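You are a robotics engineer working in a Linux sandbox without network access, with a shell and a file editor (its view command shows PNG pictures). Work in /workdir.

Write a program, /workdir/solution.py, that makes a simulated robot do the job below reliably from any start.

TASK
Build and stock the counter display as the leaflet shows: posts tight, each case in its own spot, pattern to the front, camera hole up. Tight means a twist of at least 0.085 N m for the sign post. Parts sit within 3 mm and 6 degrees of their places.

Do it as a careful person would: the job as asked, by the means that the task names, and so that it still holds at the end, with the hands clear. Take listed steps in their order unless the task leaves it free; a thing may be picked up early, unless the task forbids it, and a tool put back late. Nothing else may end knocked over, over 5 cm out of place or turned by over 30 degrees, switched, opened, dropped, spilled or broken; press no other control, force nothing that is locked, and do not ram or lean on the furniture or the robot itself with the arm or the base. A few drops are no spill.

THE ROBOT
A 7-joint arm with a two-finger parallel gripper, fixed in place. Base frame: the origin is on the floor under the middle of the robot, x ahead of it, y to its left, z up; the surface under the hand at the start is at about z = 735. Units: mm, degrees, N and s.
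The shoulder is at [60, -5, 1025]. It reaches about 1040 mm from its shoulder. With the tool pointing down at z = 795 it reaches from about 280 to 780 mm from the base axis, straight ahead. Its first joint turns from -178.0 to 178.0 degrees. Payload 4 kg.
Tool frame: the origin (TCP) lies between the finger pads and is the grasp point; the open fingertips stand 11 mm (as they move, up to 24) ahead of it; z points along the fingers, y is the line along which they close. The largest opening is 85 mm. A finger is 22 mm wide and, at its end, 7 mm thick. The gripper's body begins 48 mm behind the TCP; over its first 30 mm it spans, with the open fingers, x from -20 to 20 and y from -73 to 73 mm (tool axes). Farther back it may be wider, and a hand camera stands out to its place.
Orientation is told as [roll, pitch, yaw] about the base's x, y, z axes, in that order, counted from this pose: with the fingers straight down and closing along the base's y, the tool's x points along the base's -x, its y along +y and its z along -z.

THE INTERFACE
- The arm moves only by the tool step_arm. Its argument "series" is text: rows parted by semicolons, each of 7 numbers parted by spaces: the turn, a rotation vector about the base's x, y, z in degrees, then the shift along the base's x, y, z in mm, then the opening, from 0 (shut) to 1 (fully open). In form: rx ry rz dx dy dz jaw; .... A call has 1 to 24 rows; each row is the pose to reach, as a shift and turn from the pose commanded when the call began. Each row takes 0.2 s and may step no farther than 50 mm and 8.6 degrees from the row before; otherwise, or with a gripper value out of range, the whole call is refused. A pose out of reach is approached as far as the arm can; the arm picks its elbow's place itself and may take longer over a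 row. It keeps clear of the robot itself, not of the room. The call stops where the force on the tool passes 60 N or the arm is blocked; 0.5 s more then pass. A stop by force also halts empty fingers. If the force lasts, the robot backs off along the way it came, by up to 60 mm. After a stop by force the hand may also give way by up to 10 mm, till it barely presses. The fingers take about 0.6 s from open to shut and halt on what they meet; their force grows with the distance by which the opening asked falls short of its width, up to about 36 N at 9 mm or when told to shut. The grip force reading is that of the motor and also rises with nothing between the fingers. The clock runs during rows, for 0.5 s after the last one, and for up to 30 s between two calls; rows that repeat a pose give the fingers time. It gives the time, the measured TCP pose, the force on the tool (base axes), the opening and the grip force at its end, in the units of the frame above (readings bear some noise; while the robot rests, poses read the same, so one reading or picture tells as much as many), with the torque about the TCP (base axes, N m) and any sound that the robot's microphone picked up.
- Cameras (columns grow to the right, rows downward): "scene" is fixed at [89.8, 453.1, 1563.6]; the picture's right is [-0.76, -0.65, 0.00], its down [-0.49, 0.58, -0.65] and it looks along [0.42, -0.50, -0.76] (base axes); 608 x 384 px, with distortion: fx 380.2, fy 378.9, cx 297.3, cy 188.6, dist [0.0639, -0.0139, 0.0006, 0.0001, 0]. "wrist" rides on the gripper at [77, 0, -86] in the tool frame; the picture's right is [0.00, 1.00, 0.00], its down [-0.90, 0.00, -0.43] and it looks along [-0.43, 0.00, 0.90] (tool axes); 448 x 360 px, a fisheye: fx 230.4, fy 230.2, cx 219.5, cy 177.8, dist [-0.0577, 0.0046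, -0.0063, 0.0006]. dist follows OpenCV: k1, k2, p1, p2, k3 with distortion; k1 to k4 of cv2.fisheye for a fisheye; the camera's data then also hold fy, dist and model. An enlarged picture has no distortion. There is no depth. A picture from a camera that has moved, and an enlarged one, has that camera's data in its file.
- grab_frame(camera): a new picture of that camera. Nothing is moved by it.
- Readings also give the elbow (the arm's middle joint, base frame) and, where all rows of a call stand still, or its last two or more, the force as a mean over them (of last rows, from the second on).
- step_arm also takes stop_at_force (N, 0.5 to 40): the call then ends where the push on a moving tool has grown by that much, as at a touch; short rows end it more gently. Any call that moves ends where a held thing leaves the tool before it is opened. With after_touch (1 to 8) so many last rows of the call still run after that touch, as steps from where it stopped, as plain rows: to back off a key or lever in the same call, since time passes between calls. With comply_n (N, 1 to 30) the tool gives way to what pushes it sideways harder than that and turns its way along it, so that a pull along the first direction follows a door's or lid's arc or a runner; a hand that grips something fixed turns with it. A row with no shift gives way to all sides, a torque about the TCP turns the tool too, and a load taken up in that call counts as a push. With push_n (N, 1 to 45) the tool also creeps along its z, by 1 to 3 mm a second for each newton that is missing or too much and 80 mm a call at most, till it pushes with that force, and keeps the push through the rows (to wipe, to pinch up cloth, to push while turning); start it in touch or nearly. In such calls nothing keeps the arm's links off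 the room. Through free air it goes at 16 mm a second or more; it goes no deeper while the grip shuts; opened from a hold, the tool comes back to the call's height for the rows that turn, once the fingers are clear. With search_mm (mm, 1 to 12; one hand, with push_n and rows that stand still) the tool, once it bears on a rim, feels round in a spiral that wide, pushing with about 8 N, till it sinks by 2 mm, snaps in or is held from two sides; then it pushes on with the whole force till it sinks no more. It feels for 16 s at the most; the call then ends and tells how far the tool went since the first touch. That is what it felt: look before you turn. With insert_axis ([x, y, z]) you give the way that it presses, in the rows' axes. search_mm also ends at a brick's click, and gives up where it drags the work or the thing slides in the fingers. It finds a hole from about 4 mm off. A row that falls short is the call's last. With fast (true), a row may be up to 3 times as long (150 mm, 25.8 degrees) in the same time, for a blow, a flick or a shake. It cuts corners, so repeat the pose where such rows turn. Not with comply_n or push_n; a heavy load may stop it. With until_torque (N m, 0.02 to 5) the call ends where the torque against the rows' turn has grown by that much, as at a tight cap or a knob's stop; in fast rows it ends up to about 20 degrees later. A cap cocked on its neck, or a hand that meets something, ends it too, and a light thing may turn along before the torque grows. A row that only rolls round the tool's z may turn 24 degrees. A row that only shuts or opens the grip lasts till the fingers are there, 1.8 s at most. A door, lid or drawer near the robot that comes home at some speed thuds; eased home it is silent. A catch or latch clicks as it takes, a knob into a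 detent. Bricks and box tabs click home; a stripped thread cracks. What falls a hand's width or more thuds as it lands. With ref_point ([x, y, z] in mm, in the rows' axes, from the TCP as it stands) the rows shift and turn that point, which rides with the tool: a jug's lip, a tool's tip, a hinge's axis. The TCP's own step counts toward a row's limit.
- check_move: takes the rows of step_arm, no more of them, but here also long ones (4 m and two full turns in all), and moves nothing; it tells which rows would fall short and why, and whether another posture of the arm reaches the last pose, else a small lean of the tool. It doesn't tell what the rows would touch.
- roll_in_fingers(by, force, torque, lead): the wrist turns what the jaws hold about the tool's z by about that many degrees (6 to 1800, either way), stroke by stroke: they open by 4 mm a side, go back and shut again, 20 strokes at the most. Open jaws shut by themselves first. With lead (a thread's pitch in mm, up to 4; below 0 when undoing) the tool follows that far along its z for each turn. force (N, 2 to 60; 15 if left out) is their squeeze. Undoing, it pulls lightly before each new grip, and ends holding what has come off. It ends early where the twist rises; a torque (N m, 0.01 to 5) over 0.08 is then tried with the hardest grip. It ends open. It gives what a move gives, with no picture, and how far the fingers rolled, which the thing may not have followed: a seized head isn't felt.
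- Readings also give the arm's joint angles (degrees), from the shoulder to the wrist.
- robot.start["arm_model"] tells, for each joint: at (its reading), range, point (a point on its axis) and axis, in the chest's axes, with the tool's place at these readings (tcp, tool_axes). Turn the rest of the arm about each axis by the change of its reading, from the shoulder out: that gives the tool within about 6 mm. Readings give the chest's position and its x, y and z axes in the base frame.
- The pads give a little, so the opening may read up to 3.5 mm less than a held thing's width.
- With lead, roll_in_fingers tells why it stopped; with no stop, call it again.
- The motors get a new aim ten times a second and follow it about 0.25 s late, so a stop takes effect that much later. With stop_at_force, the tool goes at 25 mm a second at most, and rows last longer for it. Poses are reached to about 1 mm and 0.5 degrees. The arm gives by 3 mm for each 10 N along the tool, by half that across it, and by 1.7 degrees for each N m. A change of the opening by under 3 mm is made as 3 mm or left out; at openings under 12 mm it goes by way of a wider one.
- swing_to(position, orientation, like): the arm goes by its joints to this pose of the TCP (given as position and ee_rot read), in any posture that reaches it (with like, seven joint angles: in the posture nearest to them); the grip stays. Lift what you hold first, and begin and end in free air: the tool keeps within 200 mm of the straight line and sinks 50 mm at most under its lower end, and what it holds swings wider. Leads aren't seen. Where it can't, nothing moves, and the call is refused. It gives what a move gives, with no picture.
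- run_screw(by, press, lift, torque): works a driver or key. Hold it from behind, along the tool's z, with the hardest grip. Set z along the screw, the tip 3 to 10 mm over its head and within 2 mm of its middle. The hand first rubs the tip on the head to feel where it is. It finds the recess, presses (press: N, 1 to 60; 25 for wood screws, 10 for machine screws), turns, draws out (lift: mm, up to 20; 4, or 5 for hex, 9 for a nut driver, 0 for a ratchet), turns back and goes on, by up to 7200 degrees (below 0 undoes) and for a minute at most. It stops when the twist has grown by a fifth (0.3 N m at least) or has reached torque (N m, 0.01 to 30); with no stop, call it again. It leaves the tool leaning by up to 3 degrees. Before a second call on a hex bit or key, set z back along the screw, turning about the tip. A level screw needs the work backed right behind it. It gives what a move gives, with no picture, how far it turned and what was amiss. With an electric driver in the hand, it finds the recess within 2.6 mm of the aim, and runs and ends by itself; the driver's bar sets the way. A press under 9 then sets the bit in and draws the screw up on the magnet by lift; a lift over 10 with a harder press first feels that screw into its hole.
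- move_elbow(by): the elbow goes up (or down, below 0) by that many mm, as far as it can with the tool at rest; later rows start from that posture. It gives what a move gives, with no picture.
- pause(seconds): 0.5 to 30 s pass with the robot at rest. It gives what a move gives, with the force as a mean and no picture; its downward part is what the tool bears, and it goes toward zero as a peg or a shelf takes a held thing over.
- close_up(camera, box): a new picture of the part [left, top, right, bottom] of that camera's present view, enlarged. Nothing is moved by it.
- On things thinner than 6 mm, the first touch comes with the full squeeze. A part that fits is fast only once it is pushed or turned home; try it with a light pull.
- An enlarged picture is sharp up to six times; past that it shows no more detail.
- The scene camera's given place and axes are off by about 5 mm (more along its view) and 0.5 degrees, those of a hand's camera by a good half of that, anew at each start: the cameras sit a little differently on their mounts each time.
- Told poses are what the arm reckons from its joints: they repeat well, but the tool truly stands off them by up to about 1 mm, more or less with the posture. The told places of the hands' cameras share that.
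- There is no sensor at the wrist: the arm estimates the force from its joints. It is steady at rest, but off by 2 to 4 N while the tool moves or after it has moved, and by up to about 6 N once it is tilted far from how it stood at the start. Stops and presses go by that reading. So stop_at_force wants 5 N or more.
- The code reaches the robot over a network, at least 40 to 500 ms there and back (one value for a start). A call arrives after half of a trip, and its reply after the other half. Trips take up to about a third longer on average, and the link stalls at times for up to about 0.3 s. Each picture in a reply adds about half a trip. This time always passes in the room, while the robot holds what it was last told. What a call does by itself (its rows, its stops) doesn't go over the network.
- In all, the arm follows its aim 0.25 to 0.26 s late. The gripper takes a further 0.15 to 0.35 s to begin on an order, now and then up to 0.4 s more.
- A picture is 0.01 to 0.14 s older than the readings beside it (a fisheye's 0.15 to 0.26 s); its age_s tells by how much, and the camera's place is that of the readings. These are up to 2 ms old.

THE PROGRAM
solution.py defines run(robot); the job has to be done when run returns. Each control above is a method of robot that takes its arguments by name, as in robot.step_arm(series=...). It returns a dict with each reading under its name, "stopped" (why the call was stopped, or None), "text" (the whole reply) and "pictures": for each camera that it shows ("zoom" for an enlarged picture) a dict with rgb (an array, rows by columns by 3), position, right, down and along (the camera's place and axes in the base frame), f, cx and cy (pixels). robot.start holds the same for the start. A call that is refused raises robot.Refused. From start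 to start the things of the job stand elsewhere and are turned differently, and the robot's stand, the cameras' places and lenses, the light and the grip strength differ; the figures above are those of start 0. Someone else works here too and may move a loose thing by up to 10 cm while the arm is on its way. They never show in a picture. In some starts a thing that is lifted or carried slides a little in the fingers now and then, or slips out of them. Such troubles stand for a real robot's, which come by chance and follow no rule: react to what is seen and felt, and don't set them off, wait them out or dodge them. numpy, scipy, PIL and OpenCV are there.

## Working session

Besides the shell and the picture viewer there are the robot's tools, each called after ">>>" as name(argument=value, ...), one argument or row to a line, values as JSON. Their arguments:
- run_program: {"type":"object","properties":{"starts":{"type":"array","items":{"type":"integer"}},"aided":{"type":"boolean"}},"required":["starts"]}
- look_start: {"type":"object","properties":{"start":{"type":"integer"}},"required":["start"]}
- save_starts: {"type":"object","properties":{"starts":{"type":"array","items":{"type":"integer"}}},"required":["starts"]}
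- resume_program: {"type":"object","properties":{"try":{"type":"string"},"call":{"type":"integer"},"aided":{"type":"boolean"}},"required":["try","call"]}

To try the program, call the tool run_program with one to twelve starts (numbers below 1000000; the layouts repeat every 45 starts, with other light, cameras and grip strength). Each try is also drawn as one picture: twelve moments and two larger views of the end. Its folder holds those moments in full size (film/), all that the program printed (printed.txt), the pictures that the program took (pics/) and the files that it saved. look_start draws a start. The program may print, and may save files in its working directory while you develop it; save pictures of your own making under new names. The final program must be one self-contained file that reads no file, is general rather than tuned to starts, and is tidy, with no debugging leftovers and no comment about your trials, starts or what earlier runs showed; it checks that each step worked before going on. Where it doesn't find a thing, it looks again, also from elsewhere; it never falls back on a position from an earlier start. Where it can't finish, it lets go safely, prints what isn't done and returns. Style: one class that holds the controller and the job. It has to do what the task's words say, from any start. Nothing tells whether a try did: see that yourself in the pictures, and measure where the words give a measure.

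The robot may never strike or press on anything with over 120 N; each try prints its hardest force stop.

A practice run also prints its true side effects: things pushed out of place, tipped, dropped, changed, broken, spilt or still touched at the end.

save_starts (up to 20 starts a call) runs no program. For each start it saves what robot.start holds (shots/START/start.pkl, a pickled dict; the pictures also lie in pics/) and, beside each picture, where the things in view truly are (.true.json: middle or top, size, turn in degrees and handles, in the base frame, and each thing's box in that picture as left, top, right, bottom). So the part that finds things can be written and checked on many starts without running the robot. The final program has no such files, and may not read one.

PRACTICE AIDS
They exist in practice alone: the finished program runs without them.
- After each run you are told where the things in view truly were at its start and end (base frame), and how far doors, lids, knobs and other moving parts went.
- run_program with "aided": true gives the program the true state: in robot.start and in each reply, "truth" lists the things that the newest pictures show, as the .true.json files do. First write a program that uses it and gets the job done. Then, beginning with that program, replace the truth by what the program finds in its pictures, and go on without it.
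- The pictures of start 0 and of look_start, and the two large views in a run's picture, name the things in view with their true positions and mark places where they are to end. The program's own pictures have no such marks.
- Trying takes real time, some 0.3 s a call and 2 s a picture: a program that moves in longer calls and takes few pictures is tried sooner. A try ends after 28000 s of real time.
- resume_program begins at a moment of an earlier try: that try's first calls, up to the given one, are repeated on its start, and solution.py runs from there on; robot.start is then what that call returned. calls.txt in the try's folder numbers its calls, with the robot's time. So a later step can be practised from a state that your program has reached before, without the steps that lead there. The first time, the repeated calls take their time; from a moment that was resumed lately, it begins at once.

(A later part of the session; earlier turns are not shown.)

```bash
cd /workdir/dev/src; cat b_shapes.py d_job.py
```

```text
# ---------------------------------------------------------------- the parts

def oblong(x, y, z, at=(0, 0)):
    return np.array([(-x, -y, z), (x, -y, z), (x, y, z), (-x, y, z)], float) + (*at, 0)


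def ring(radius, z, at=(0, 0), sides=24):
    turns = np.arange(sides) * 2 * np.pi / sides
    return np.c_[at[0] + radius * np.cos(turns), at[1] + radius * np.sin(turns), np.full(sides, z)]


def block(x, y, low, high, at=(0, 0)):
    return np.vstack([oblong(x, y, low, at), oblong(x, y, high, at)])


def rod(at, *profile):
    return np.vstack([ring(radius, z, at) for radius, z in profile])


def pin(x, y, foot):
    return rod((x, y), (3, foot), (3, foot + 5), (1.9, foot + 7))


def socket(x, y):
    """The rim of a hole for a pin in the underside of a part."""
    return ring(3.6, 0, (x, y))[::-1]


def rounded(x, low, high, radius, y, inset=0.0):
    """An upright oblong with round corners."""
    turns = np.radians(np.arange(0, 91, 15))
    arc = (radius - inset) * np.c_[np.cos(turns), np.sin(turns)]
    top = np.vstack([arc + (x - radius, 0), (arc * (-1, 1))[::-1] - (x - radius, 0)])
    rim = np.vstack([top + (0, high - radius), (0, low + radius) - top])
    return np.c_[rim[:, 0], np.full(len(rim), y), rim[:, 1]]


def solid_edges(points):
    hull = ConvexHull(points)
    normals = hull.equations[:, :3]
    return [(*points[np.intersect1d(hull.simplices[i], hull.simplices[j])], normals[i], normals[j])
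            for i, near in enumerate(hull.neighbors) for j in near
            if i < j and normals[i] @ normals[j] < 0.9999]


def notch(x, low, high):
    """The cut for the buttons in a side of a case, which is open to the back."""
    return np.array([(x, -2, low), (x, 5.7, low), (x, 5.7, high), (x, -2, high)])[::int(np.sign(x))]


def shape(solids, details=(), openings=(), notches=(), step=2.0, most=200, bulk=None, graze=0.0, **facts):
    """A model: boxes round its convex solids, and points on its edges with both face normals."""
    edges = [edge for points in (*solids, *details) for edge in solid_edges(points)]
    for loop in (*openings, *notches):
        face = unit(np.cross(loop[1] - loop[0], loop[2] - loop[1]))
        edges += [(a, b, face, face) for a, b in zip(loop, np.roll(loop, 1, 0))]
    samples, lines, owed = [], [], 0.0
    for line, (a, b, one, other) in enumerate(edges):
        count, owed = divmod(owed + min(norm(b - a) / step, most), 1)
        samples += [(a + (b - a) * (k + 0.5) / count, unit(b - a), one, other) for k in range(int(count))]
        lines += [line] * int(count)
    samples, lines = np.array(samples), np.array(lines)
    for x, _, z in (loop.T for loop in notches):
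        points = samples[:, 0]
        cut = (np.abs(points[:, :2] - (x[0], 5.7)).max(1) < 0.1) & (z.min() < points[:, 2]) & (points[:, 2] < z.max())
        samples, lines = samples[~cut], lines[~cut]
    solids = solids if bulk is None else [*solids, bulk]
    boxes = np.array([box(points.min(0), points.max(0)) for points in (*solids, *details)])
    every = np.vstack(solids)
    corners = np.array(list(product(*zip(every.min(0), every.max(0)))))
    return SimpleNamespace(edges=samples, lines=lines, boxes=boxes[:len(solids)], pins=boxes[len(solids):],
                           corners=corners, step=step, graze=graze, **facts)


def resting(model, top):
    """The pose in which a model lies on the origin with one of its axes up and its longer side along x."""
    frame = pose(turn=(np.cross(top, UP) if top[2] == 0 else AXES[0]) * angle(top, UP))
    frame = pose(turn=90 * UP * np.argmax(np.ptp(apply(frame, model.corners), axis=0)[:2])) @ frame
    corners = apply(frame, model.corners)
    return pose(-np.r_[corners.mean(0)[:2], corners[:, 2].min()]) @ frame


def next_tops(model, top):
    """The axes that one grip can turn up so that a model, which has one axis up, is nearer to standing upright."""
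    size = np.ptp(model.corners, axis=0)
    axes = [axis for axis in AXES if 0 < np.abs(np.cross(top, axis)) @ size < WIDEST and top[2] < 1]
    return [axis for axis in axes if axis[2] == 1] or [axis for axis in axes if axis[2] == 0]


def turns_left(model, top):
    """How many grips it takes to stand a model upright, which has one axis up."""
    return 0 if top[2] == 1 else 1 if any(axis[2] == 1 for axis in next_tops(model, top)) else 2


def turning_holds(model, top):
    """Holds by which a model, which has one axis up, can be turned nearer to upright. Each has a rough opening."""
    holds = []
    for axis, turn in product(next_tops(model, top), (0, 180)):
        across, ahead = np.cross(top, axis), -unit(top + axis)
        hold = pose(model.corners.mean(0) + top * (abs(top) @ model.corners[-1]) - 10 * ahead)
        hold[:3, :3] = np.c_[np.cross(across, ahead), across, ahead]
        holds.append((hold @ pose(turn=turn * UP), 30))
    return holds


def end_for_end(model, frames):
    """The poses, and those in which a model fills the same space turned by half a turn."""
    middle = pose(model.corners.mean(0))
    return [frame @ flip for frame in frames for flip in middle @ pose(turn=180 * np.eye(4, 3)) @ inv(middle)]


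SIDES = (-1, 1)
COLUMNS = (-100.4, 0.0, 100.4)
HOLDER_PINS = [x + 28 * side for x in COLUMNS for side in SIDES]
FRONT_ROW, BACK_ROW, POST_ROW, CARD_ROW = -30.0, 28.0, 71.0, -68.0
RACK_ROWS, RACK_DEPTH = range(-125, 126, 50), 15.0
RISER_X, POST_X, CARD_X, CORNER = 150.4, 85.0, 75.0, 12.0
RISER_TOP, SHELF_TOP, HOLDER_FLOOR, SHOULDER, SLOT_DEPTH = 60.0, 10.0, 8.0, 235.0, 10.0

SHAPES = {
    'plinth': shape(
        [block(160, 85, -18, 0)],
        [pin(x, FRONT_ROW, 0) for x in HOLDER_PINS]
        + [pin(RISER_X * i, BACK_ROW + 13 * j, 0) for i, j in product(SIDES, SIDES)]
        + [rod((POST_X * i, POST_ROW), (3, 0), (3, 13), (2.3, 14)) for i in SIDES],
        [oblong(30.7, 2, 0, (CARD_X * i, CARD_ROW)) for i in SIDES], step=3.0, face=(160, 85, 0)),
    'slot': shape([block(30.7, 2, -SLOT_DEPTH, 0)], step=1.5),
    'tray': shape([block(100, 100, -16, 0)], step=3.0, face=(100, 100, 0)),
    'rack': shape([block(54, 145, -21, 0)], [], [oblong(43.5, 6.2, 0, (0, y)) for y in RACK_ROWS],
                  step=3.0, face=(54, 145, 0)),
    'post': shape(
        [rod((0, 0), (6.9, 16), (6.9, SHOULDER)), rod((0, 0), (3, SHOULDER), (3, SHOULDER + 19), (1.2, SHOULDER + 22))],
        [], [ring(8.8, 16)], step=0.8, most=30, face=(7, 7, SHOULDER), bulk=block(9, 9, 0, 16)),
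    'riser': shape([block(23, 9, 0, RISER_TOP)], [pin(13 * i, 0, RISER_TOP) for i in SIDES],
                   [socket(13 * i, 0) for i in SIDES], step=1.5, face=(23, 9, RISER_TOP)),
    'shelf': shape(
        [block(160, 22.75, 0, SHELF_TOP)], [pin(x, 0, SHELF_TOP) for x in HOLDER_PINS],
        [rim for i, j in product(SIDES, SIDES)
         for rim in (ring(3.6, SHELF_TOP, (RISER_X * i, 13 * j)), socket(RISER_X * i, 13 * j))],
        face=(160, 23, SHELF_TOP)),
    'holder': shape([block(47.3, 11.9, 0, 26)], [], [oblong(43.8, 6.65, 26), socket(-28, 0), socket(28, 0)],
                    face=(47.3, 12, 26)),
    'sign': shape(
        [block(77.5, 2.5, 0, 50)] + [rod((POST_X * i, 0), (7.5, 0), (7.5, 30)) for i in SIDES], [],
        [ring(4, 30, (POST_X * i, 0)) for i in SIDES], face=(77.5, 2.5, 50)),
    'case': shape(
        [np.vstack([rounded(42.7, 0, 149, CORNER, y, inset)
                    for y, inset in ((5.7, 0), (-1.2, 0), (-3, 0.35), (-4.4, 1.3), (-5.35, 2.8), (-5.7, 4.5))])],
        [], [ring(3, 149, (-9.4, 0))], [notch(-42.7, 108.5, 127), notch(42.7, 98.5, 125)],
        graze=GRAZE, face=(42.7, 5.7, 149)),
    'card': shape([block(30, 1.5, 0, 46)], step=1.5, face=(30, 1.5, 46)),
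}

# Bounds of log(red / green) and log(blue / green) in a picture without a colour cast.
TINTS = {'wood': (0.05, 0.45, -0.73, -0.09), 'purple': (0.08, 1.2, 0.08, 1.2), 'white': (-0.1, 0.1, -0.12, 0.12),
         'orange': (0.44, 1.6, -3.0, -0.17), 'yellow': (-0.1, 0.35, -3.0, -0.66), 'red': (0.52, 2.5, -0.42, 0.15),
         'green': (-3.0, -0.3, -2.0, -0.2), 'teal': (-3.0, -0.3, -0.18, 0.24), 'blue': (-3.0, 0.08, 0.3, 3.0),
         None: (-9.0, 9.0, -9.0, 9.0)}

# ---------------------------------------------------------------- the job

def handling(depth, entry, shallower=(0,), turns=(0, 180), yaws=(0, 180), offsets=(0,), leans=(0,), cants=(0,),
             shorts=(0.4,), pick_cants=(0,), squeeze=12.0, play=9.0, bias=0.0, dip=0.0, wobble=0.4,
             aside=0.0, sag=18.0, sway=2.0, rise=0.0):
    """How a kind of part may be held and set down.

    depth, shallower: how far the fingertips reach below its top, and how much less will do.
    entry: how far above its seat it meets its pins or slot.
    turns: the ways round in which it fits. yaws, offsets, leans: of the hand on the part.
    cants, shorts: how far it may be tipped, and how far above its seat it may be, when it is let go.
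    rise: how much higher it is let go for each degree that it is tipped, so that it does not bind on long pins.
    play: how far short of that it may stop and still be safe in its seat.
    bias: how far behind the middle of its slot it enters best. dip: how far the end under the camera leads.
    wobble: how far it may tip or twist between the pads. aside: how far in front of its seat it is first measured.
    sag: the room that is kept under it on its way, in case it slides. sway: how far a slide may take it sideways.
    """
    return SimpleNamespace(**locals())


def both_ways(*values):
    return (0, *values, *(-value for value in values))


HANDLING = {
    'post': handling(36, 14, shallower=(0, -70, -130), turns=range(0, 360, 15), yaws=range(0, 360, 30),
                     leans=(*both_ways(6, 12, 18), -45), sway=0.6),
    'riser': handling(20, 7, yaws=(0, 90, 180, 270), leans=(*both_ways(10, 20), -45)),
    'shelf': handling(8.3, 7, shallower=(0, 3), offsets=both_ways(12, 24, 50, 80), leans=both_ways(6),
                      pick_cants=both_ways(3, 6), play=2.0),
    'holder': handling(20, 7, shallower=(0, 7), offsets=both_ways(12, 24), leans=both_ways(7, 14, 22),
                       cants=both_ways(4, 8, 10, 12)),
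    'sign': handling(22, 22, turns=(0,), leans=both_ways(8, 16), cants=both_ways(3, 5, 7, 9), rise=1.4, aside=22.0,
                     sag=4.0),
    'case': handling(22, 18, turns=(0,), offsets=(33,), leans=(*both_ways(7), -14, -21, -28, -35),
                     cants=both_ways(2, 3.5, 5, 6), shorts=(1, 5), play=3.5, bias=-0.4, dip=4.5, wobble=2.0,
                     aside=28.0, sag=24.0),
    'card': handling(16, SLOT_DEPTH, turns=(0,), yaws=(90, 270), offsets=(0, 6.5),
                     leans=both_ways(8, 10, 13, 17, 22, 28, 36, 44), cants=both_ways(3, 6), shorts=(1.5,),
                     squeeze=2.0, sag=8.0),
}


def pinches(*ribs):
    """Holds by the very tips of the fingers on a part that lies flat, each with the width between the pads.

    A rib is given by the place for the lowest corner of the fingers, its width, the side (-1 for the front) that has
    to be up, and the yaw of the hand, which is 90 if it closes along the part's x.
    """
    return [(pose(place, (-90 * side, 0, 0)) @ pose(turn=(yaw + turn) * UP) @ DOWN @ pose(turn=(0, lean, 0))
             @ pose((11 * np.sign(lean), 0, -fingertip(width))), width)
            for place, width, side, yaw in ribs for turn in (0, 180) for lean in (*both_ways(20, 30, 40), 50)]


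# A card is pinched by its edges, the sign by a socket or its edges, a case by a wall or beside its camera hole.
PINCHES = {
    'card': pinches(*(((0, 0, z), 60, side, 90) for side in SIDES for z in (38, 23, 10)),
                    *(((x, 0, 23), 46, side, 0) for side in SIDES for x in (-14, 14))),
    'sign': pinches(*(((POST_X * end, 4 * side, 22), 14, side, 90) for side in SIDES for end in SIDES),
                    *(((x, -4 * side, 25), 50, side, 0) for side in SIDES for x in (-30, 0, 30))),
    'case': pinches(*(((41.6 * end, -2, z), 2.2, 1, 90) for end in SIDES for z in (88, 45)),
                    ((29.8, -0.5, 127.2), 25.7, -1, 90)),
}


def leaflet():
    """The leaflet's steps: kind, colour, seat on the plinth, and the earlier steps whose parts carry it."""
    steps = []

    def entry(kind, colour, place, on=(), yaw=0):
        return SimpleNamespace(kind=kind, colour=colour, seat=pose(place, yaw * UP), on=list(on),
                               part=None, done=kind == 'slot', tries=TRIES, turned=0.0)

    def add(*facts, **more):
        steps.append(entry(*facts, **more))
        return steps[-1]

    deck = RISER_TOP + SHELF_TOP
    posts = [add('post', None, (POST_X * side, POST_ROW, 0)) for side in SIDES]
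    risers = [add('riser', 'white', (RISER_X * side, BACK_ROW, 0), yaw=90) for side in SIDES]
    shelf = add('shelf', 'wood', (0, BACK_ROW, RISER_TOP), risers)
    back = [add('holder', 'purple', (x, BACK_ROW, deck), [shelf]) for x in COLUMNS]
    front = [add('holder', 'purple', (x, FRONT_ROW, 0)) for x in COLUMNS]
    add('sign', 'purple', (0, POST_ROW, SHOULDER), posts)
    for holder, colour in zip(back + front, CASE_COLOURS):
        add('case', colour, holder.seat[:3, 3] + HOLDER_FLOOR * UP, [holder])
    for side, colour in zip(SIDES, ('yellow', 'red')):
        slot = entry('slot', None, (CARD_X * side, CARD_ROW, 0))
        add('card', colour, slot.seat[:3, 3] - SLOT_DEPTH * UP, [slot])
    return steps


CASE_COLOURS = ('teal', 'orange', 'yellow', 'white', 'blue', 'green')
# What the tray holds, on its own pins and in its own slots.
TRAY = [('post', None, pose((-80, 60, 0))), ('post', None, pose((-20, 60, 0))),
        ('sign', 'purple', pose((60, 0, 0), -90 * UP)),
        ('card', 'yellow', pose((-55, -75, -SLOT_DEPTH))), ('card', 'red', pose((-55, -25, -SLOT_DEPTH)))]
# The cases lean a little to the front in their rack.
RACK = [('case', None, pose((0, y, -RACK_DEPTH), (2, 0, 0))) for y in RACK_ROWS]
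LOOSE = {'shelf': ('wood', 1), 'riser': ('white', 2), 'holder': ('purple', 6)}
# How far a part may be off from where it is expected: shifts and turns in its own frame.
SPREADS = {'post': (1, 1, 0.7, 0.7, 0.7, 0.01), 'sign': (1.5, 1.5, 1, 1.5, 0.2, 1), 'card': (1.5, 1.5, 1, 4, 0.2, 1),
           'case': (1.5, 1.5, 0.8, 2, 0.1, 1), 'riser': (2, 2, 2, 2, 2, 2), 'shelf': (2, 2, 1.5, 0.3, 0.5, 1),
           'holder': (2.5, 2.5, 3, 2.5, 2.5, 2)}
STAND_SPREAD, SEATED = (1.5, 1.5, 0.5, 0.03, 0.03, 0.5), (1, 1, 0.4, 0.05, 0.05, 0.7)
# For a fallen part: how widely a round searches, what share of edges fits by chance, and how many poses it keeps.
FALLEN_ROUNDS = ((1.0, 0.5, 8), (0.7, 0.55, 3), (0.3, 0.65, 1))
PATCHES = [*product((300, 0, -300), [-120], [0]), *product((-300, 0, 300), [160], [0])]
FOREGROUND = list(product((-260, 0, 260), (-130, -200), [0]))
# A step that went wrong, and a calculation that had no answer.
TROUBLES = RuntimeError, ValueError
TRIES = 7
LET_GO, DRAG_OPENING, TOUCH_DOWN = 7.0, 40.0, 4.0
PITCH, TIGHT = 1.25, 0.125
NUDGES = [(0, 0), (0, 0), (0, 0.8), (0, -0.8), (1.2, 0), (-1.2, 0), (0, 1.6), (0, -1.6), (2.5, 0), (-2.5, 0)]
PARKING = range(-240, 241, 60), (-140, -180)
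# How far a held part may have slid down and swung, the likeliest first.
SLIDES = sorted(product(range(-7, 29, 7), both_ways(3, 6, 10, 14, 18, 22, 26, 30)),
                key=lambda slide: abs(slide[0] - 1) + 2 * abs(slide[1]))
HARD = 150.0
STEADY = 100.0
SURVEY_LEVEL = 1100.0
LOOK_LEANS = [(0, 0)] + [lean for by in (15, -15, 30, -30) for lean in ((by, 0), (0, by))]
GOOD_FIT, FAIR_FIT, SURE_FIT, CLEAR_FIT = 0.6, 0.68, 0.76, 0.82
```

```bash
cd /workdir/dev/src; cat f_2plan.py
```

```text
    # ------------------------------------------------------------ choosing grips

    def seat(self, step):
        """Where a step's part belongs, following the play of the parts that carry it."""
        seat = self.plinth.pose @ step.seat
        if not step.on:
            return seat
        ends = np.outer(SIDES, (SHAPES[step.kind].face[0], 0, 0))
        carriers = step.on[0], step.on[-1]
        ends = np.array([apply(inv(seat) @ on.part.pose @ inv(on.seat) @ step.seat, end)
                         for on, end in zip(carriers, ends)])
        return seat @ pose(ends.mean(0) * (1, 1, 0), np.degrees((ends[1] - ends[0])[1] / norm(ends[1] - ends[0])) * UP)

    def difficulty(self, tools, width, *but):
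        """The cost of working at each tool pose and of rising from it: near things and near the arm's limits."""
        tools = np.concatenate([raised(tools, by) for by in (0, 14, 32, 48)])
        obstacles = self.obstacles(*but, pins=True)[1:]
        gaps = clearance(tools, hand_boxes(width + LET_GO), obstacles, 12.0).reshape(4, -1).min(0)
        strain = self.posture(tools)[1].reshape(4, -1)[:3].max(0)
        beyond = (strain > 1) | (angle(tools[:len(gaps), :3, 2], -UP) > 57)
        return 0.25 * (12 - gaps) ** 2 + 60 * np.maximum(1 - gaps, 0) + 20 * strain ** 2 + 500 * beyond

    def best_placing(self, step, part, hold, width):
        """The cost of the best way to set a part down, and the part's poses in the seat as it enters and ends."""
        rule = HANDLING[step.kind]
        turn, cant, short = np.array(list(product(rule.turns, rule.cants, rule.shorts))).T
        tipped = pose(turn=np.outer(cant, unit(np.cross(hold[:3, 1], UP))))
        lift = short + width / 2 * np.abs(np.sin(np.radians(cant))) + rule.rise * np.abs(cant)
        aside = tipped[:, :3, 2] * (1, 1, 0) * (rule.entry - lift[:, None]) / 2
        round_ = pose(turn=np.outer(turn, UP))
        corner = pose((np.sign(hold[0, 3]) * (part.shape.face[0] - CORNER), 0, CORNER))
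        tipped = tipped @ corner @ pose(turn=(0, np.sign(hold[0, 3]) * rule.dip, 0)) @ inv(corner)
        enter = round_ @ pose((0, rule.bias, rule.entry)) @ tipped
        end = round_ @ pose(np.outer(lift, UP) - aside) @ tipped
        tools = self.seat(step) @ end @ hold
        costs = self.difficulty(tools, width, part) + 0.8 * np.abs(cant) + 0.6 * short
        if step.kind == 'post':
            costs += 0.1 * np.abs(self.posture(tools)[0][:, 6] - 40)
        best = costs.argmin()
        return costs[best], SimpleNamespace(enter=enter[best], end=end[best], round=round_[best])

    def spare_places(self, part, top):
        """The poses in which a part can be left with one of its axes up, and how far each is from other things.

        A post is laid along the plinth, where the hand has room to lean either way. A case stands in a slot of the
        rack, and a card leans in one. All else is left on the mat.
        """
        if part.kind in ('case', 'card') and top[2] == 1:
            tilts = (0,) if part.kind == 'case' else (-20, 20)
            middle = pose(-RACK_DEPTH / 2 * UP)
            places = [self.rack.pose @ pose((0, y, 0), yaw * UP) @ middle @ pose(turn=(tilt, 0, 0)) @ middle
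                      for y, yaw, tilt in product(RACK_ROWS, (0, 180), tilts)]
            above = RACK_DEPTH + 25
        else:
            spots = product(*PARKING, [MAT - self.deck]) if part.kind != 'post' else [(0, 0, 0)]
            places = [self.plinth.pose @ pose(spot_, yaw * UP) @ resting(part.shape, top)
                      for spot_ in spots for yaw in range(0, 360, 30 if spot_[2] else 180)]
            above = 25 * (part.kind == 'post')
        places = np.array(places)
        return places, clearance(raised(places, above), part.shape.boxes, self.obstacles(part)[1:])

    def best_parking(self, part, top, hold, width, next_holds):
        """The cost of the best way to leave a part with one of its axes up for a next grip, and its pose there."""
        places, gaps = self.spare_places(part, top)
        costs = self.difficulty(places @ hold, width, part) + 1e3 * (lowest(places @ hold, hand_boxes(width)) < MAT)
        costs += 10 * (25 - gaps) + 1e3 * (gaps < 0) + 0.05 * norm((places - self.plinth.pose)[:, :2, 3], axis=1)
        if next_holds:
            costs += np.min([self.difficulty(places @ again, wide, part) for again, wide in next_holds], 0) / 2
        return costs.min(), places[costs.argmin()]

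    def reaching(self, part, holds, width):
        """The tool poses for some holds, raised to clear what the part lies on, and their costs."""
        tools, hand = part.pose @ holds, np.concatenate([hand_boxes(width), hand_boxes(width + 13)])
        lifts = np.maximum(lowest(part.pose, part.shape.boxes) + 1.7 - lowest(tools, hand), 0)
        tools = pose(np.outer(lifts, UP)) @ tools
        tips = (tools @ pose(fingertip(width) * UP))[:, :3, 3]
        lever = norm((tips - apply(part.pose, part.shape.corners.mean(0)))[:, :2], axis=1)
        palm_gaps = clearance(tools, hand_boxes(width)[12:], moved(part.pose, part.shape.boxes))
        costs = self.difficulty(tools, width + 4, part) + lifts + 0.08 * lever + (lever / 20) ** 2
        costs += 1e3 * ((lifts > min(9, 2 * part.shape.face[1])) | (palm_gaps < 2))
        for miss in self.misses:
            costs += 40 * (norm((tools - miss)[:, :3] * (30, 30, 30, 1), axis=(1, 2)) < 10)
        return tools, costs + 0.004 * np.abs(self.posture(tools)[0][:, 6] - self.reading['joint angles'][6])

    def direct_grips(self, step, part):
        """Ways to take a part straight to its seat, each with a function that tells the cost of the rest."""
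        rule, face = HANDLING[part.kind], part.shape.face
        cants = np.array(rule.pick_cants, float)
        for yaw, offset, lean, less in product(rule.yaws, rule.offsets, rule.leans, rule.shallower):
            length, width = 2 * np.array(face[:2] if yaw % 180 == 0 else face[1::-1])
            height = face[2] - rule.depth + less + 11 * abs(np.sin(np.radians(lean)))
            grasp = pose(height * UP, yaw * UP) @ DOWN @ pose((offset, 0, 0))
            wrist = pose(turn=(0, lean, 0)) @ pose(-fingertip(width) * UP)
            tools, costs = self.reaching(part, grasp @ pose(turn=np.outer(cants, AXES[0])) @ wrist, width)
            costs += 2.5 * np.abs(cants) - 0.04 * offset + 0.2 * abs(lean) + max(2 * less, -0.05 * less)
            costs += 2 * max(offset - length / 2, 0)
            hold = inv(part.pose) @ tools[0]
            yield SimpleNamespace(cost=costs.min(), tool=tools[costs.argmin()], hold=hold, width=width, slack=3.0,
                                  rest=partial(self.best_placing, step, part, hold, width), parks=False, deeper=0.0)

    def parking_grips(self, part):
        """Ways to move a part to a free spot, as much nearer to upright as one grip allows."""
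        points, up = part.shape.edges[:, 0], part.pose[2, :3]
        middle, size = (points.min(0) + points.max(0)) / 2, np.ptp(points, axis=0)
        for across in (axis for axis in AXES if abs(axis) @ size < WIDEST and abs(axis @ up) < 0.7):
            width, down = abs(across) @ size, -unit(up - across * (across @ up))
            grasp = pose(middle)
            grasp[:3, :3] = np.c_[np.cross(across, down), across, down]
            length, _, height = size @ np.abs(grasp[:3, :3]) / 2
            offset, depth, lean, cant = np.array(list(product(
                both_ways(0.35 * length, 0.7 * length), (min(2 * height - 8, 26), min(height, 13)),
                both_ways(15, 30, 45), both_ways(10, 20, 30)))).T
            holds = grasp @ pose(np.c_[offset, 0 * offset, depth - height], np.outer(lean, AXES[1]))
            wrist = pose(-fingertip(width) * UP)
            tools, costs = self.reaching(part, holds @ pose(turn=np.outer(cant, AXES[0])) @ wrist, width)
            costs += HARD + 0.1 * np.abs(lean) + 1.5 * np.abs(cant) + (26 - depth)
            costs += 1e3 * (width * np.abs(np.sin(np.radians(cant))) > height + 0.1)
            best_cants = costs.reshape(-1, 7).argmin(1) + np.arange(0, len(costs), 7)
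            for k, top in product(best_cants, AXES):
                hold = inv(part.pose) @ tools[k] @ inv(wrist) @ pose(turn=(-cant[k], 0, 0)) @ wrist
                hold = pose(across * (across @ (middle - hold[:3, 3]))) @ hold
                if hold[:3, 2] @ top < -0.55 and across @ top == 0 and abs(top) @ size < STEADY and costs[k] < 3 * HARD:
                    cost = costs[k] + (60 + 40 * part.parked) * turns_left(part.shape, top)
                    rest = partial(self.best_parking, part, top, hold, width, turning_holds(part.shape, top))
                    yield SimpleNamespace(cost=cost, tool=tools[k], hold=hold, width=width, slack=3 + abs(cant[k]) / 3,
                                          rest=rest, parks=True, deeper=0.0)

    def pinching_grips(self, part):
        """Ways to stand up a part that lies flat, or else to lay it where there is room for that."""
        top = AXES[1] * np.sign(part.pose[2, 1])
        plans = []
        for hold, width in PINCHES[part.kind]:
            if hold[:3, 2] @ top < 0:
                tools, costs = self.reaching(part, hold[None], width)
                plans.append(SimpleNamespace(cost=HARD + costs[0], tool=tools[0], hold=inv(part.pose) @ tools[0],
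                                             width=width, slack=3.0, parks=True, deeper=TOUCH_DOWN, planned=hold))
        raising = [(self.best_parking(part, UP, plan.planned, plan.width, ())[0], plan)
                   for plan in plans if plan.planned[2, 2] < -0.3]
        next_holds = [(plan.planned, plan.width) for cost, plan in sorted(raising, key=lambda pair: pair[0])[:4]]
        for plan in plans:
            if plan.planned[2, 2] < -0.3:
                yield SimpleNamespace(**vars(plan), rest=partial(self.best_parking, part, UP, plan.hold, plan.width, ()))
        for plan in sorted(plans, key=lambda plan: plan.cost + angle(plan.hold[:3, 2], -top) / 2)[:4]:
            plan.cost += 60 + 40 * part.parked + angle(plan.hold[:3, 2], -top) / 2
            yield SimpleNamespace(**vars(plan), rest=partial(self.best_parking, part, top, plan.hold, plan.width,
                                                             next_holds))

    def best_grip(self, step, part):
        """The cheapest way to take a part: its cost, the tool pose, the hold and the width between the pads."""
        best = SimpleNamespace(cost=np.inf)
        upright = part.pose[2, 2] > 0.9
        may_park = (part.kind in LOOSE or part.kind == 'post' and not upright) and part.parked < (1 if upright else 4)
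        flat = part.kind in PINCHES and part.pose[2, 2] < 0.8
        detours = self.pinching_grips(part) if flat else self.parking_grips(part) if may_park else ()
        for plans in (self.direct_grips(step, part), detours):
            for plan in sorted(plans, key=lambda plan: plan.cost) if best.cost > HARD else ():
                if plan.cost < best.cost:
                    cost, plan.end = plan.rest()
                    plan.cost += cost
                    best = plan if plan.cost < best.cost else best
        return best

    def drag_ways(self, part, top):
        """The free ways by which a part can slide, forward and square to the plinth and then sideways. Best first."""
        obstacles, lifted = self.obstacles(part, pins=True)[1:], raised(part.pose, 4)
        overlap = min(clearance(lifted[None], part.shape.boxes, obstacles)[0], 0)
        on_deck = lowest(part.pose, part.shape.boxes) > self.deck - 6
        askew = (turn_of(inv(self.plinth.pose) @ top)[2] + 45) % 90 - 45
        ways = []
        for turn, sideways, forward in product((0, -askew), SIDES, SIDES):
            shifts = np.array(list(product(forward * np.arange(0, 80, 3), sideways * np.arange(0, 300, 7.5))))
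            shifts = pose(shifts @ self.plinth.pose[:3, 1::-1].T) @ top @ pose(turn=turn * UP) @ inv(top)
            gaps = clearance(shifts @ lifted, part.shape.boxes, obstacles, 3.0).reshape(-1, 40)
            gaps[:, 0] = np.minimum.accumulate(gaps[:, 0] - overlap)
            gaps = np.minimum.accumulate(gaps, 1).ravel()
            places = (inv(self.plinth.pose) @ shifts @ top)[:, :2, 3]
            stays = (np.abs(places) < np.subtract(self.plinth.shape.face[:2], 8)).all(1) | (not on_deck)
            lengths = norm((shifts @ top - top)[:, :3, 3], axis=1)
            ways += [(lengths[k] - 10 * gaps[k], np.array([np.eye(4), shifts[k - k % 40], shifts[k]]))
                     for k in np.flatnonzero((gaps > -1.5) & stays & (lengths > 8))]
        return [way for _, way in sorted(ways, key=lambda way: way[0])]

    def best_drag(self, part):
        """The tool poses that drag a part, by two fingertips on its top, to where it can be gripped."""
        size, corners = np.ptp(part.shape.corners, axis=0), apply(part.pose, part.shape.corners)
        across, along = sorted(np.argsort(np.abs(part.pose[2, :3]))[:2], key=lambda axis: size[axis])
        top = pose((*corners.mean(0)[:2], corners[:, 2].max()), np.degrees(np.arctan2(*part.pose[1::-1, along])) * UP)
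        width, ends, leans = size[across], both_ways(0.35 * size[along]), both_ways(10, 20, 30, 40, 50)
        grips = np.array([top @ pose((end, 0, -13), (0, lean, 0)) @ pose(fingertip(width) * UP, yaw * UP) @ DOWN
                          for end, lean, yaw in product(ends, both_ways(15, 30), (0, 180))])
        touches = np.array([top @ pose((0, -edge * np.sign(lean), 0), (lean, 0, 0))
                            @ pose((0, 11 * np.sign(lean), fingertip(DRAG_OPENING)), yaw * UP) @ DOWN
                            for lean, edge, yaw in product(leans, (0, width / 2 - 5), (90, 270))])
        hand, obstacles = hand_boxes(DRAG_OPENING), self.obstacles(part, pins=True)

        def tolls(tools):
            tools = np.concatenate([raised(tools, 5) @ pose(-back * UP) for back in (0, 20, 40)])
            gaps, strain = clearance(tools, hand, obstacles, 10.0), self.posture(tools)[1]
            return np.where((gaps > 2) & (strain < 1), 10 - gaps + 5 * strain, np.inf).reshape(3, -1).max(0)

        def has_room(shift):
            return self.difficulty(shift @ grips, width + 4, part).min() < 25

        touches = touches[np.isfinite(tolls(touches))]
        for way in self.drag_ways(part, top) if len(touches) and not has_room(np.eye(4)) else ():
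            if has_room(way[-1]):
                shifts = np.concatenate([np.linspace(a, b, 8) for a, b in zip(way, way[1:])])
                costs = np.max([tolls(shift @ touches) for shift in shifts], 0) + 0.05 * angle(touches[:, :3, 2], -UP)
                if np.isfinite(costs.min()):
                    return way @ touches[costs.argmin()]
        raise RuntimeError('the part cannot be gripped where it lies')
```

```bash
cd /workdir/dev/src; cat f_3act.py f_4job.py
```

```text
    # ------------------------------------------------------------ taking and setting down

    def candidates(self, step):
        """The known parts that would do for a step."""
        taken = [other.part for other in self.steps if other is not step]
        return [part for part in self.parts if part.kind == step.kind and part.colour == step.colour
                and not any(part is other for other in taken)]

    def choose(self, step):
        """The part that a step has begun with, or else the easiest to take. It is searched for if none is known."""
        if not self.survey(lambda: bool(self.candidates(step))):
            step.part = self.new_part(step.kind, step.colour, self.seat(step))
            step.part.lost = True
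            self.parts.append(step.part)
            raise RuntimeError('the part was not found')
        parts = [part for part in self.candidates(step) if part is step.part] or self.candidates(step)
        return min(parts, key=lambda part: self.best_grip(step, part).cost
                   + 0.01 * norm((part.pose - self.seat(step))[:2, 3]))

    def close_up_of(self, part):
        return self.close_view(apply(part.pose, part.shape.corners), 16)

    def look_round(self, part):
        """Brings a part's stand and the loose parts near it up to date. Tells whether the part is still known."""
        view = self.wide_view()
        if part.carrier is not None:
            self.look_at_stand(part.carrier, [view])
        self.find_loose(view, part.pose[:3, 3], 160)
        return any(part is other for other in self.parts)

    def clear_above(self, tool, least=0.0):
        """The pose raised by at least so much, and farther if the wide open hand needs it."""
        tools = pose(np.outer(np.arange(least, 330, 10), UP)) @ tool
        return tools[np.argmax(clearance(tools, hand_boxes(FULL_OPENING), self.obstacles()) > 8)]

    def perch(self, tool):
        """The nearest pose that leaves the open hand clear and is well within the arm's reach."""
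        tools = np.array([self.clear_above(other) for other in self.outward(tool, both_ways(15, 30, 45, 60))])
        return tools[np.argmin(np.maximum(self.posture(tools)[1], 0.8))]

    def fetch(self, step):
        """Takes the part for a step and lifts it clear. A loose part is measured from two sides first."""
        replanned = False
        for _ in range(8):
            part = self.choose(step)
            plan, views = self.best_grip(step, part), []
            if plan.cost > 3 * HARD:
                step.part, part.lost = part, True
                self.drag(part)
                continue
            above = self.perch(plan.tool @ pose(-(HANDLING[part.kind].depth + 55) * UP))
            if part.carrier is None:
                sides = np.array([self.perch(pose(above[:3, 1] * 60 * side) @ above) for side in SIDES])
                self.travel(sides[np.argmin(sides[:, 2, 3] + 100 * self.posture(sides)[1])])
                views.append(self.close_up_of(part))
            self.travel(above)
            count = len(self.parts)
            if not self.look_round(part):
                if part is step.part and len(self.parts) < count:
                    self.parts.append(part)
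                    part.lost = True
                    raise RuntimeError('the part is not where it was left')
                continue
            step.part = part
            views.insert(0, self.close_up_of(part))
            if part.pose[2, 2] < 0.9 and part.kind != 'post' and not replanned:
                self.refit(part, views, end_for_end(part.shape, [part.pose]), FALLEN_ROUNDS[1:])
            least = FAIR_FIT - 0.03 * (TRIES - step.tries) if part.carrier is None else GOOD_FIT
            if not self.measure(part, views, SPREADS[part.kind], least=least):
                part.lost = True
                raise RuntimeError('the part was not seen from close by')
            self.settle(part)
            expected, plan = plan.tool, self.best_grip(step, part)
            replanned = norm((expected - plan.tool)[:3, 3]) > 30 or norm(turn_of(plan.tool @ inv(expected))) > 20
            if not replanned and plan.cost < 3 * HARD:
                self.take(part, plan)
                if not plan.parks:
                    return
                self.park()
                if part.kind in PINCHES:
                    part.lost = True
                    self.find_lost(part)
        raise RuntimeError('the part could not be taken')

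    def drag(self, part):
        """Drags a part out of a tight place, and finds it again."""
        way = self.best_drag(part)
        self.set_jaws(DRAG_OPENING)
        self.travel(raised(way[0], 5) @ pose(-40 * UP))
        self.move(raised(way[0], 5), 5.0)
        self.sink(raised(way[0], -6), 1.0, 5)
        pressed = self.tool @ inv(way[0])
        for corner in way[1:]:
            if self.slide(raised(corner, pressed[2, 3] - 2.5), 4.0, stop_at_force=14):
                break
        part.pose, part.lost = pose((self.tool - way[0])[:3, 3] * (1, 1, 0)) @ part.pose, True
        self.move(raised(self.tool, 7), 3.0)
        self.move(self.tool @ pose(-40 * UP), 5.0)
        self.find_lost(part)

    def take(self, part, plan):
        rule = HANDLING[part.kind]
        self.misses.append(plan.tool)
        self.set_jaws(plan.width + 13)
        side = max(AXES @ part.pose[:3, :3].T, key=lambda normal: normal @ plan.tool[:3, 1])
        above = pose(unit(UP - side * side[2]) * (rule.depth + 6)) @ plan.tool
        self.move(raised(above, max(8.0, (self.tool - above)[2, 3] - 30)))
        self.trim(above)
        if self.sink(raised(plan.tool, -plan.deeper), 3.0, 8) > 1.5 + 1.5 * plan.deeper:
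            raise RuntimeError('the fingers met something')
        self.set_jaws(plan.width - rule.squeeze)
        if not plan.width - 4.5 < self.reading['grip_width'] < plan.width + plan.slack:
            raise RuntimeError('the fingers did not close on the part')
        self.held, self.width, part.carrier = part, max(plan.width, self.reading['grip_width']), None
        self.spare_place = plan.end if plan.parks else part.pose
        self.parking, self.misses = plan.parks, []
        miss = inv(self.tool) @ part.pose @ plan.hold
        self.grip = pose(miss[:3, 3] * (1, 0, 1), turn_of(miss) * (0, 1, 0)) @ inv(plan.hold)
        self.move(raised(self.tool, 26 + rule.sag), 3.0)

    def park(self):
        """Sets the held part down away from its seat, by touch."""
        part, place = self.held, self.spare_place
        waiting = raised(place, 26 + HANDLING[part.kind].sag)
        for nudge in NUDGES:
            self.travel(waiting @ inv(self.grip))
            part.pose = self.tool @ self.grip
            with suppress(RuntimeError):
                self.find_grip([self.close_up_of(part)])
            if self.astray(waiting) > 12:
                continue
            tool = pose((*nudge, 0)) @ place @ inv(self.grip)
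            self.trim(raised(tool, 22))
            if self.sink(raised(tool, -14), 1.5, 6) < (20 if part.kind in ('case', 'card', 'sign') else 28):
                self.let_go()
                part.pose, part.parked = place, part.parked + 1
                self.move(self.tool @ pose(-18 * UP), 3.0)
                return self.withdraw()
        raise RuntimeError('the part could not be set down')

    def find_grip(self, views):
        """Finds how the part sits in the fingers. The farther it seems to have slid, the better it has to fit."""
        part, rule = self.held, HANDLING[self.held.kind]
        known, pads = part.pose, self.tool @ pose((fingertip(self.width) - rule.depth / 2) * UP)
        tries = [(0, 0, (1, 0.3, 3, rule.wobble, 0.1, rule.wobble))]
        lever, down = apply(inv(pads) @ known, part.shape.corners.mean(0)), -pads[2, :3]
        hanging = np.degrees(np.arctan2(down[0], down[2]) - np.arctan2(lever[0], lever[2]))
        tries += [(drop, swing, (rule.sway, 0.3, 3.5, max(rule.wobble, 1), 1.7, rule.wobble)) for drop, swing in SLIDES
                  if drop < rule.depth and min(hanging, -7) - 4 < swing < max(hanging, 7) + 4]
        best, best_share, bar = known, 0.0, 0.0
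        for number, (drop, swing, spread) in enumerate(tries):
            part.pose = raised(pads @ pose(turn=(0, swing, 0)) @ inv(pads) @ known, -drop)
            change, share = self.fit(views, [part], spread, pads)
            slid = inv(pads) @ change @ part.pose @ inv(known) @ pads
            merit = share - 0.06 * (number > 0) - 0.005 * (norm(slid[:3, 3]) + norm(turn_of(slid)))
            if merit > bar:
                best, best_share, bar = change @ part.pose, share, merit
            if bar > 0.72:
                break
        if best_share < 0.5:
            part.pose, self.parking = known, self.parking or part.kind in LOOSE
            raise RuntimeError('the part was not seen in the hand')
        part.pose, self.grip = best, inv(self.tool) @ best

    def look_at_hand(self, step, earlier=()):
        """Measures how the part sits in the fingers and, in the same pictures, the display. Gives the close-ups.

        Earlier close-ups have the part in the same place before another background, and so tell the two apart.
        """
        part, rule = self.held, HANDLING[self.held.kind]
        part.pose = self.tool @ self.grip
        corners = apply(part.pose, part.shape.corners)
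        views = [self.close_view(np.vstack([corners, apply(self.seat(step), ring(35, 0))]))]
        if rule.aside:
            feet = corners[part.shape.corners[:, 2] < 1]
            views.append(self.close_view(feet[np.argsort(apply(inv(self.tool), feet)[:, 0])[-2:]]))
        for view in earlier:
            carried = self.tool @ inv(view.tool)
            view.tool, view.camera, view.hand = self.tool, carried @ view.camera, moved(carried, view.hand)
        self.find_grip([*views, *earlier])
        self.look_at_stand(self.plinth, [self.wide_view(), views[0]])
        for on in step.on:
            seen = on.kind == 'post' or self.measure(on.part, views, (0.5, 0.5, 0.01, 0.01, 0.01, 0.5), search=False)
            if on.kind == 'holder' and not seen and not self.measure(on.part, views, SEATED):
                on.part.lost = True
                raise RuntimeError('the holder was not seen')
        return views

    def look_at_stand(self, stand, views):
        self.lay_level(stand)
        if not self.measure(stand, views, STAND_SPREAD):
            raise RuntimeError(f'the {stand.kind} was not seen')

    def look_at_posts(self, posts):
        """Measures the tip of the post under the camera, which is far nearer to the hand than the plinth is."""
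        tips = [apply(post.pose, ring(8, SHOULDER + 10)) for post in posts]
        view = self.close_view(max(tips, key=lambda tip: apply(inv(self.tool), tip)[0, 0]))
        change, share = self.fit([view], posts, (1.5, 1.5, 0.3, 0.01, 0.01, 0.01))
        for post in posts if share >= GOOD_FIT else ():
            self.shift(post, change)

    def astray(self, place):
        """How far any corner of the held part is from where it would be at a place."""
        return np.abs(apply(self.held.pose - place, self.held.shape.corners)).max()

    def line_up(self, step):
        """Brings the held part to a little above its seat and measures it. Gives the placing and the close-ups."""
        rule, views = HANDLING[step.kind], []
        for _ in range(4):
            cost, placing = self.best_placing(step, self.held, inv(self.grip), self.width)
            if cost > 3 * HARD:
                self.parking = True
                raise RuntimeError('the part cannot be fitted as it is held')
            waiting = pose((0, -rule.aside, 12 + rule.sag)) @ placing.enter
            self.travel(self.seat(step) @ waiting @ inv(self.grip))
            views = self.look_at_hand(step)
            if self.astray(self.seat(step) @ waiting) < 7:
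                if step.kind == 'sign':
                    self.look_at_posts([on.part for on in step.on])
                return placing, views
        raise RuntimeError('the part would not line up')

    def insert(self, goal, depth):
        """Lowers the held part so deep into its seat, and tells if it went in. A case that jams is eased round."""
        left, play = self.sink(goal, 1.2, 6), min(0.6 * depth, HANDLING[self.held.kind].play)
        if self.held.kind == 'case' and play <= left < depth - 1:
            felt = self.send(np.zeros((2, 3)), np.zeros((2, 3)), push_n=6, search_mm=3, insert_axis=[0, 0, -1])
            left = (self.tool - goal)[2, 3] if not felt or 'sank' in felt else left
        return left < play and (self.held.kind != 'card' or self.holds_still())

    def holds_still(self):
        """Looks whether the held part sits in the fingers as it did, as a light grip gives way where it catches."""
        known = self.held.pose = self.tool @ self.grip
        self.find_grip([self.close_up_of(self.held)])
        return self.astray(known) < 4

    def set_down(self, step):
        """Lowers the held part into its seat, a little to one side or another if it catches, and lets go."""
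        for nudge in NUDGES:
            placing, views = self.line_up(step)
            enter, end = pose((*nudge, 2.5)) @ placing.enter, pose((*nudge, 0)) @ placing.end
            self.move(raised(self.seat(step) @ enter @ inv(self.grip), 1.5))
            self.look_at_hand(step, views)
            if self.astray(self.seat(step) @ enter) > 7:
                continue
            self.trim(self.seat(step) @ enter @ inv(self.grip))
            if self.insert(self.seat(step) @ end @ inv(self.grip), (placing.enter - placing.end)[2, 3]):
                break
            self.move(raised(self.seat(step) @ enter @ inv(self.grip), 2), 2.0)
        else:
            raise RuntimeError('the part did not go in')
        self.let_go()
        step.part.pose, step.part.lost, step.turned = self.seat(step), True, 0.0
        step.part.carrier = self.plinth
        if step.kind != 'post':
            self.withdraw()
            self.inspect(step)

    def screw(self, step):
        """Lines the hand up with a post that stands on its stud, and turns the post until it is tight."""
        step.part.lost = True
        middle = apply(step.part.pose, (SHOULDER - HANDLING['post'].depth + 4 + fingertip(14)) * UP)
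        tool = tool_pose((*middle, 0, 0, self.here()[5]))
        if norm(self.tool[:3, 3] - middle) > 8:
            self.travel(raised(tool, 70))
            self.set_jaws(30)
        self.trim(tool)
        for _ in range(6):
            stop = self.command('roll_in_fingers', by=720, force=60, torque=TIGHT, lead=PITCH)
            step.turned += abs(self.reading['fingers rolled'])
            if stop and 'torque asked' not in stop:
                break
            if stop and (step.turned > 1000 or abs(self.reading['fingers rolled']) < 15):
                self.opening = self.reading['grip_width']
                self.withdraw()
                return self.inspect(step)
        raise RuntimeError('the post did not get tight')

    def let_go(self):
        self.held.pose = self.tool @ self.grip
        self.held = None
        self.set_jaws(self.width + LET_GO)

    def withdraw(self):
        """Rises until the hand is free, and opens it wide."""
        self.move(raised(self.tool, 22), 3.0)
        self.move(self.clear_above(self.tool, 25))
        self.set_jaws(FULL_OPENING)

    def sits(self, step):
        """Whether the foot of a step's part is in its seat, whichever way round it fits."""
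        part, seat = step.part, self.seat(step)
        feet = part.shape.corners[part.shape.corners[:, 2] < 1]
        for turn in HANDLING[step.kind].turns:
            turned = part.pose @ pose(turn=turn * UP)
            off = np.abs(apply(inv(seat) @ turned, feet) - feet)
            if off.max() < 7.0 and (off[:, 2].max() < 3.8 or step.kind == 'post'):
                part.pose, part.carrier = turned if off.max() < 3.8 and step.kind != 'post' else seat, self.plinth
                return True
        return False

    def inspect(self, step):
        """Looks whether a step's part sits in its seat: from where the hand is, and if in doubt from other sides."""
        part, used, views = step.part, [], []
        tipping = SPREADS[part.kind][3] if part.kind in ('case', 'card') else 0.0
        spreads = np.add(SEATED, (0, 0, 0, tipping, 0, 0)), np.maximum(SPREADS[part.kind], (2, 2, 5, 0, 0, 0))
        least = SURE_FIT if part.kind == 'card' else GOOD_FIT
        part.lost = True
        self.look_at_stand(self.plinth, [self.wide_view()])
        for repeat in range(3):
            if repeat:
                part.pose = self.seat(step)
                self.travel(self.vantage(apply(part.pose, part.shape.face[2] * UP), 220, used, subject=part))
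            used.append(self.tool)
            views = [self.close_up_of(part), *views[:1]]
            if self.measure(part, views, *spreads, least=least) and self.sits(step):
                part.lost = False
                return
        raise RuntimeError('the part does not sit right')

    def straighten(self, step):
        """A case tips forward in its holder. Rocking it back sets its foot to the front wall, and it stays upright."""
        case, seat = step.part, self.seat(step)
        if apply(inv(self.plinth.pose @ step.seat) @ case.pose, case.shape.face[2] / 2 * UP)[1] > -2.2:
            return
        opening, height = 36.0, case.shape.face[2] - 10
        tools = np.array([[seat @ pose((0, face - 11, height + fingertip(opening)), yaw * UP) @ DOWN
                           for yaw in (90, 270)] for face in (-23, 8)])
        costs = sum(self.difficulty(pair, opening, case) for pair in tools)
        costs += 0.01 * np.abs(self.posture(tools[0])[0][:, 6] - self.reading['joint angles'][6])
        free, pushed = tools[:, costs.argmin()]
        self.set_jaws(opening)
        self.travel(raised(free, 25))
        self.trim(free)
        self.move(pushed, 2.5)
        self.move(free, 2.0)
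        case.pose = seat @ pose((0, -0.8, 0), (1, 0, 0))
        self.withdraw()
        self.inspect(step)
    # ------------------------------------------------------------ the whole job

    def install(self, step):
        """Does one step of the leaflet, or what is left of it."""
        if step.part is None or step.part.carrier is not self.plinth:
            if self.held is None:
                self.fetch(step)
            self.set_down(step)
        if step.kind == 'post':
            self.screw(step)
        if step.kind == 'case':
            self.straighten(step)
        step.done = True

    def recover(self, trouble):
        """Gets the hand free after something has gone wrong, and finds the stand that may have been moved."""
        if self.held is None:
            self.set_jaws(self.reading['grip_width'] + LET_GO)
            self.withdraw()
        else:
            self.move(raised(self.tool, 15), 3.0)
        self.raise_elbow(anyway='falls short' in trouble)
        for stand in (self.plinth, self.tray, self.rack):
            if stand is not None and (stand.kind in trouble or stand is self.plinth and 'tight' in trouble):
                self.find_again(stand)

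    def attempt(self, step, action, stake=1):
        """Runs an action for a step, at the cost of some of the step's tries if it goes wrong."""
        try:
            action(step)
        except TROUBLES as trouble:
            print(f'{step.kind}: {trouble}')
            step.tries -= stake
            with suppress(*TROUBLES):
                self.recover(str(trouble))

    def track_down(self, step):
        """Finds a step's lost part. If it is not in its seat, it may have upset others as it fell."""
        self.find_lost(step.part)
        if not self.sits(step):
            step.done, self.upset = False, True

    def check(self, step):
        top = apply(step.part.pose, step.part.shape.face[2] * UP)
        self.travel(self.vantage(top, 200, subject=step.part))
        self.inspect(step)
        if step.kind == 'case':
            self.straighten(step)

    def review(self):
        """Looks again at each part on the display, but for those that are vouched for by a part which they carry."""
        self.upset, self.reviewed = False, True
        for step in reversed(self.steps):
            if step.done and not any(on is step for other in self.steps if other.done for on in other.on):
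                self.attempt(step, self.check)

    def put_back(self):
        """Lets go of a part that cannot be fitted, where it was taken from."""
        with suppress(RuntimeError):
            self.park()
        if self.held is not None:
            with suppress(RuntimeError):
                self.sink(raised(self.tool, -400), 20.0, 6)
                self.let_go()
                self.withdraw()

    def work(self):
        """Does the steps in their order. Lost parts are tracked down first, and the display is reviewed last."""
        while True:
            open_steps = [step for step in self.steps if step.tries > 0]
            lost = [step for step in open_steps if step.part is not None and step.part.lost]
            ready = [step for step in open_steps
                     if not step.done and all(on.done and not on.part.lost for on in step.on)]
            if lost:
                self.attempt(lost[0], self.track_down, 3)
            elif self.held is not None and (self.parking or not ready or ready[0].part is not self.held):
                self.put_back()
                if self.held is not None:
                    return
            elif ready and not self.upset:
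                self.attempt(ready[0], self.install)
                self.reviewed = False
            elif self.upset or not self.reviewed:
                self.review()
            else:
                return

    def build(self):
        """Does the whole job, takes the hand away and tells what is not done."""
        try:
            self.start_up()
            self.survey(self.complete)
            self.work()
        except TROUBLES as trouble:
            print(trouble)
        with suppress(RuntimeError):
            self.withdraw()
        undone = [f'step {number} ({step.kind})' for number, step in enumerate(self.steps, 1)
                  if not step.done or step.part.lost]
        print('Not done: ' + ', '.join(undone) if undone else 'The display is built and stocked.')
```

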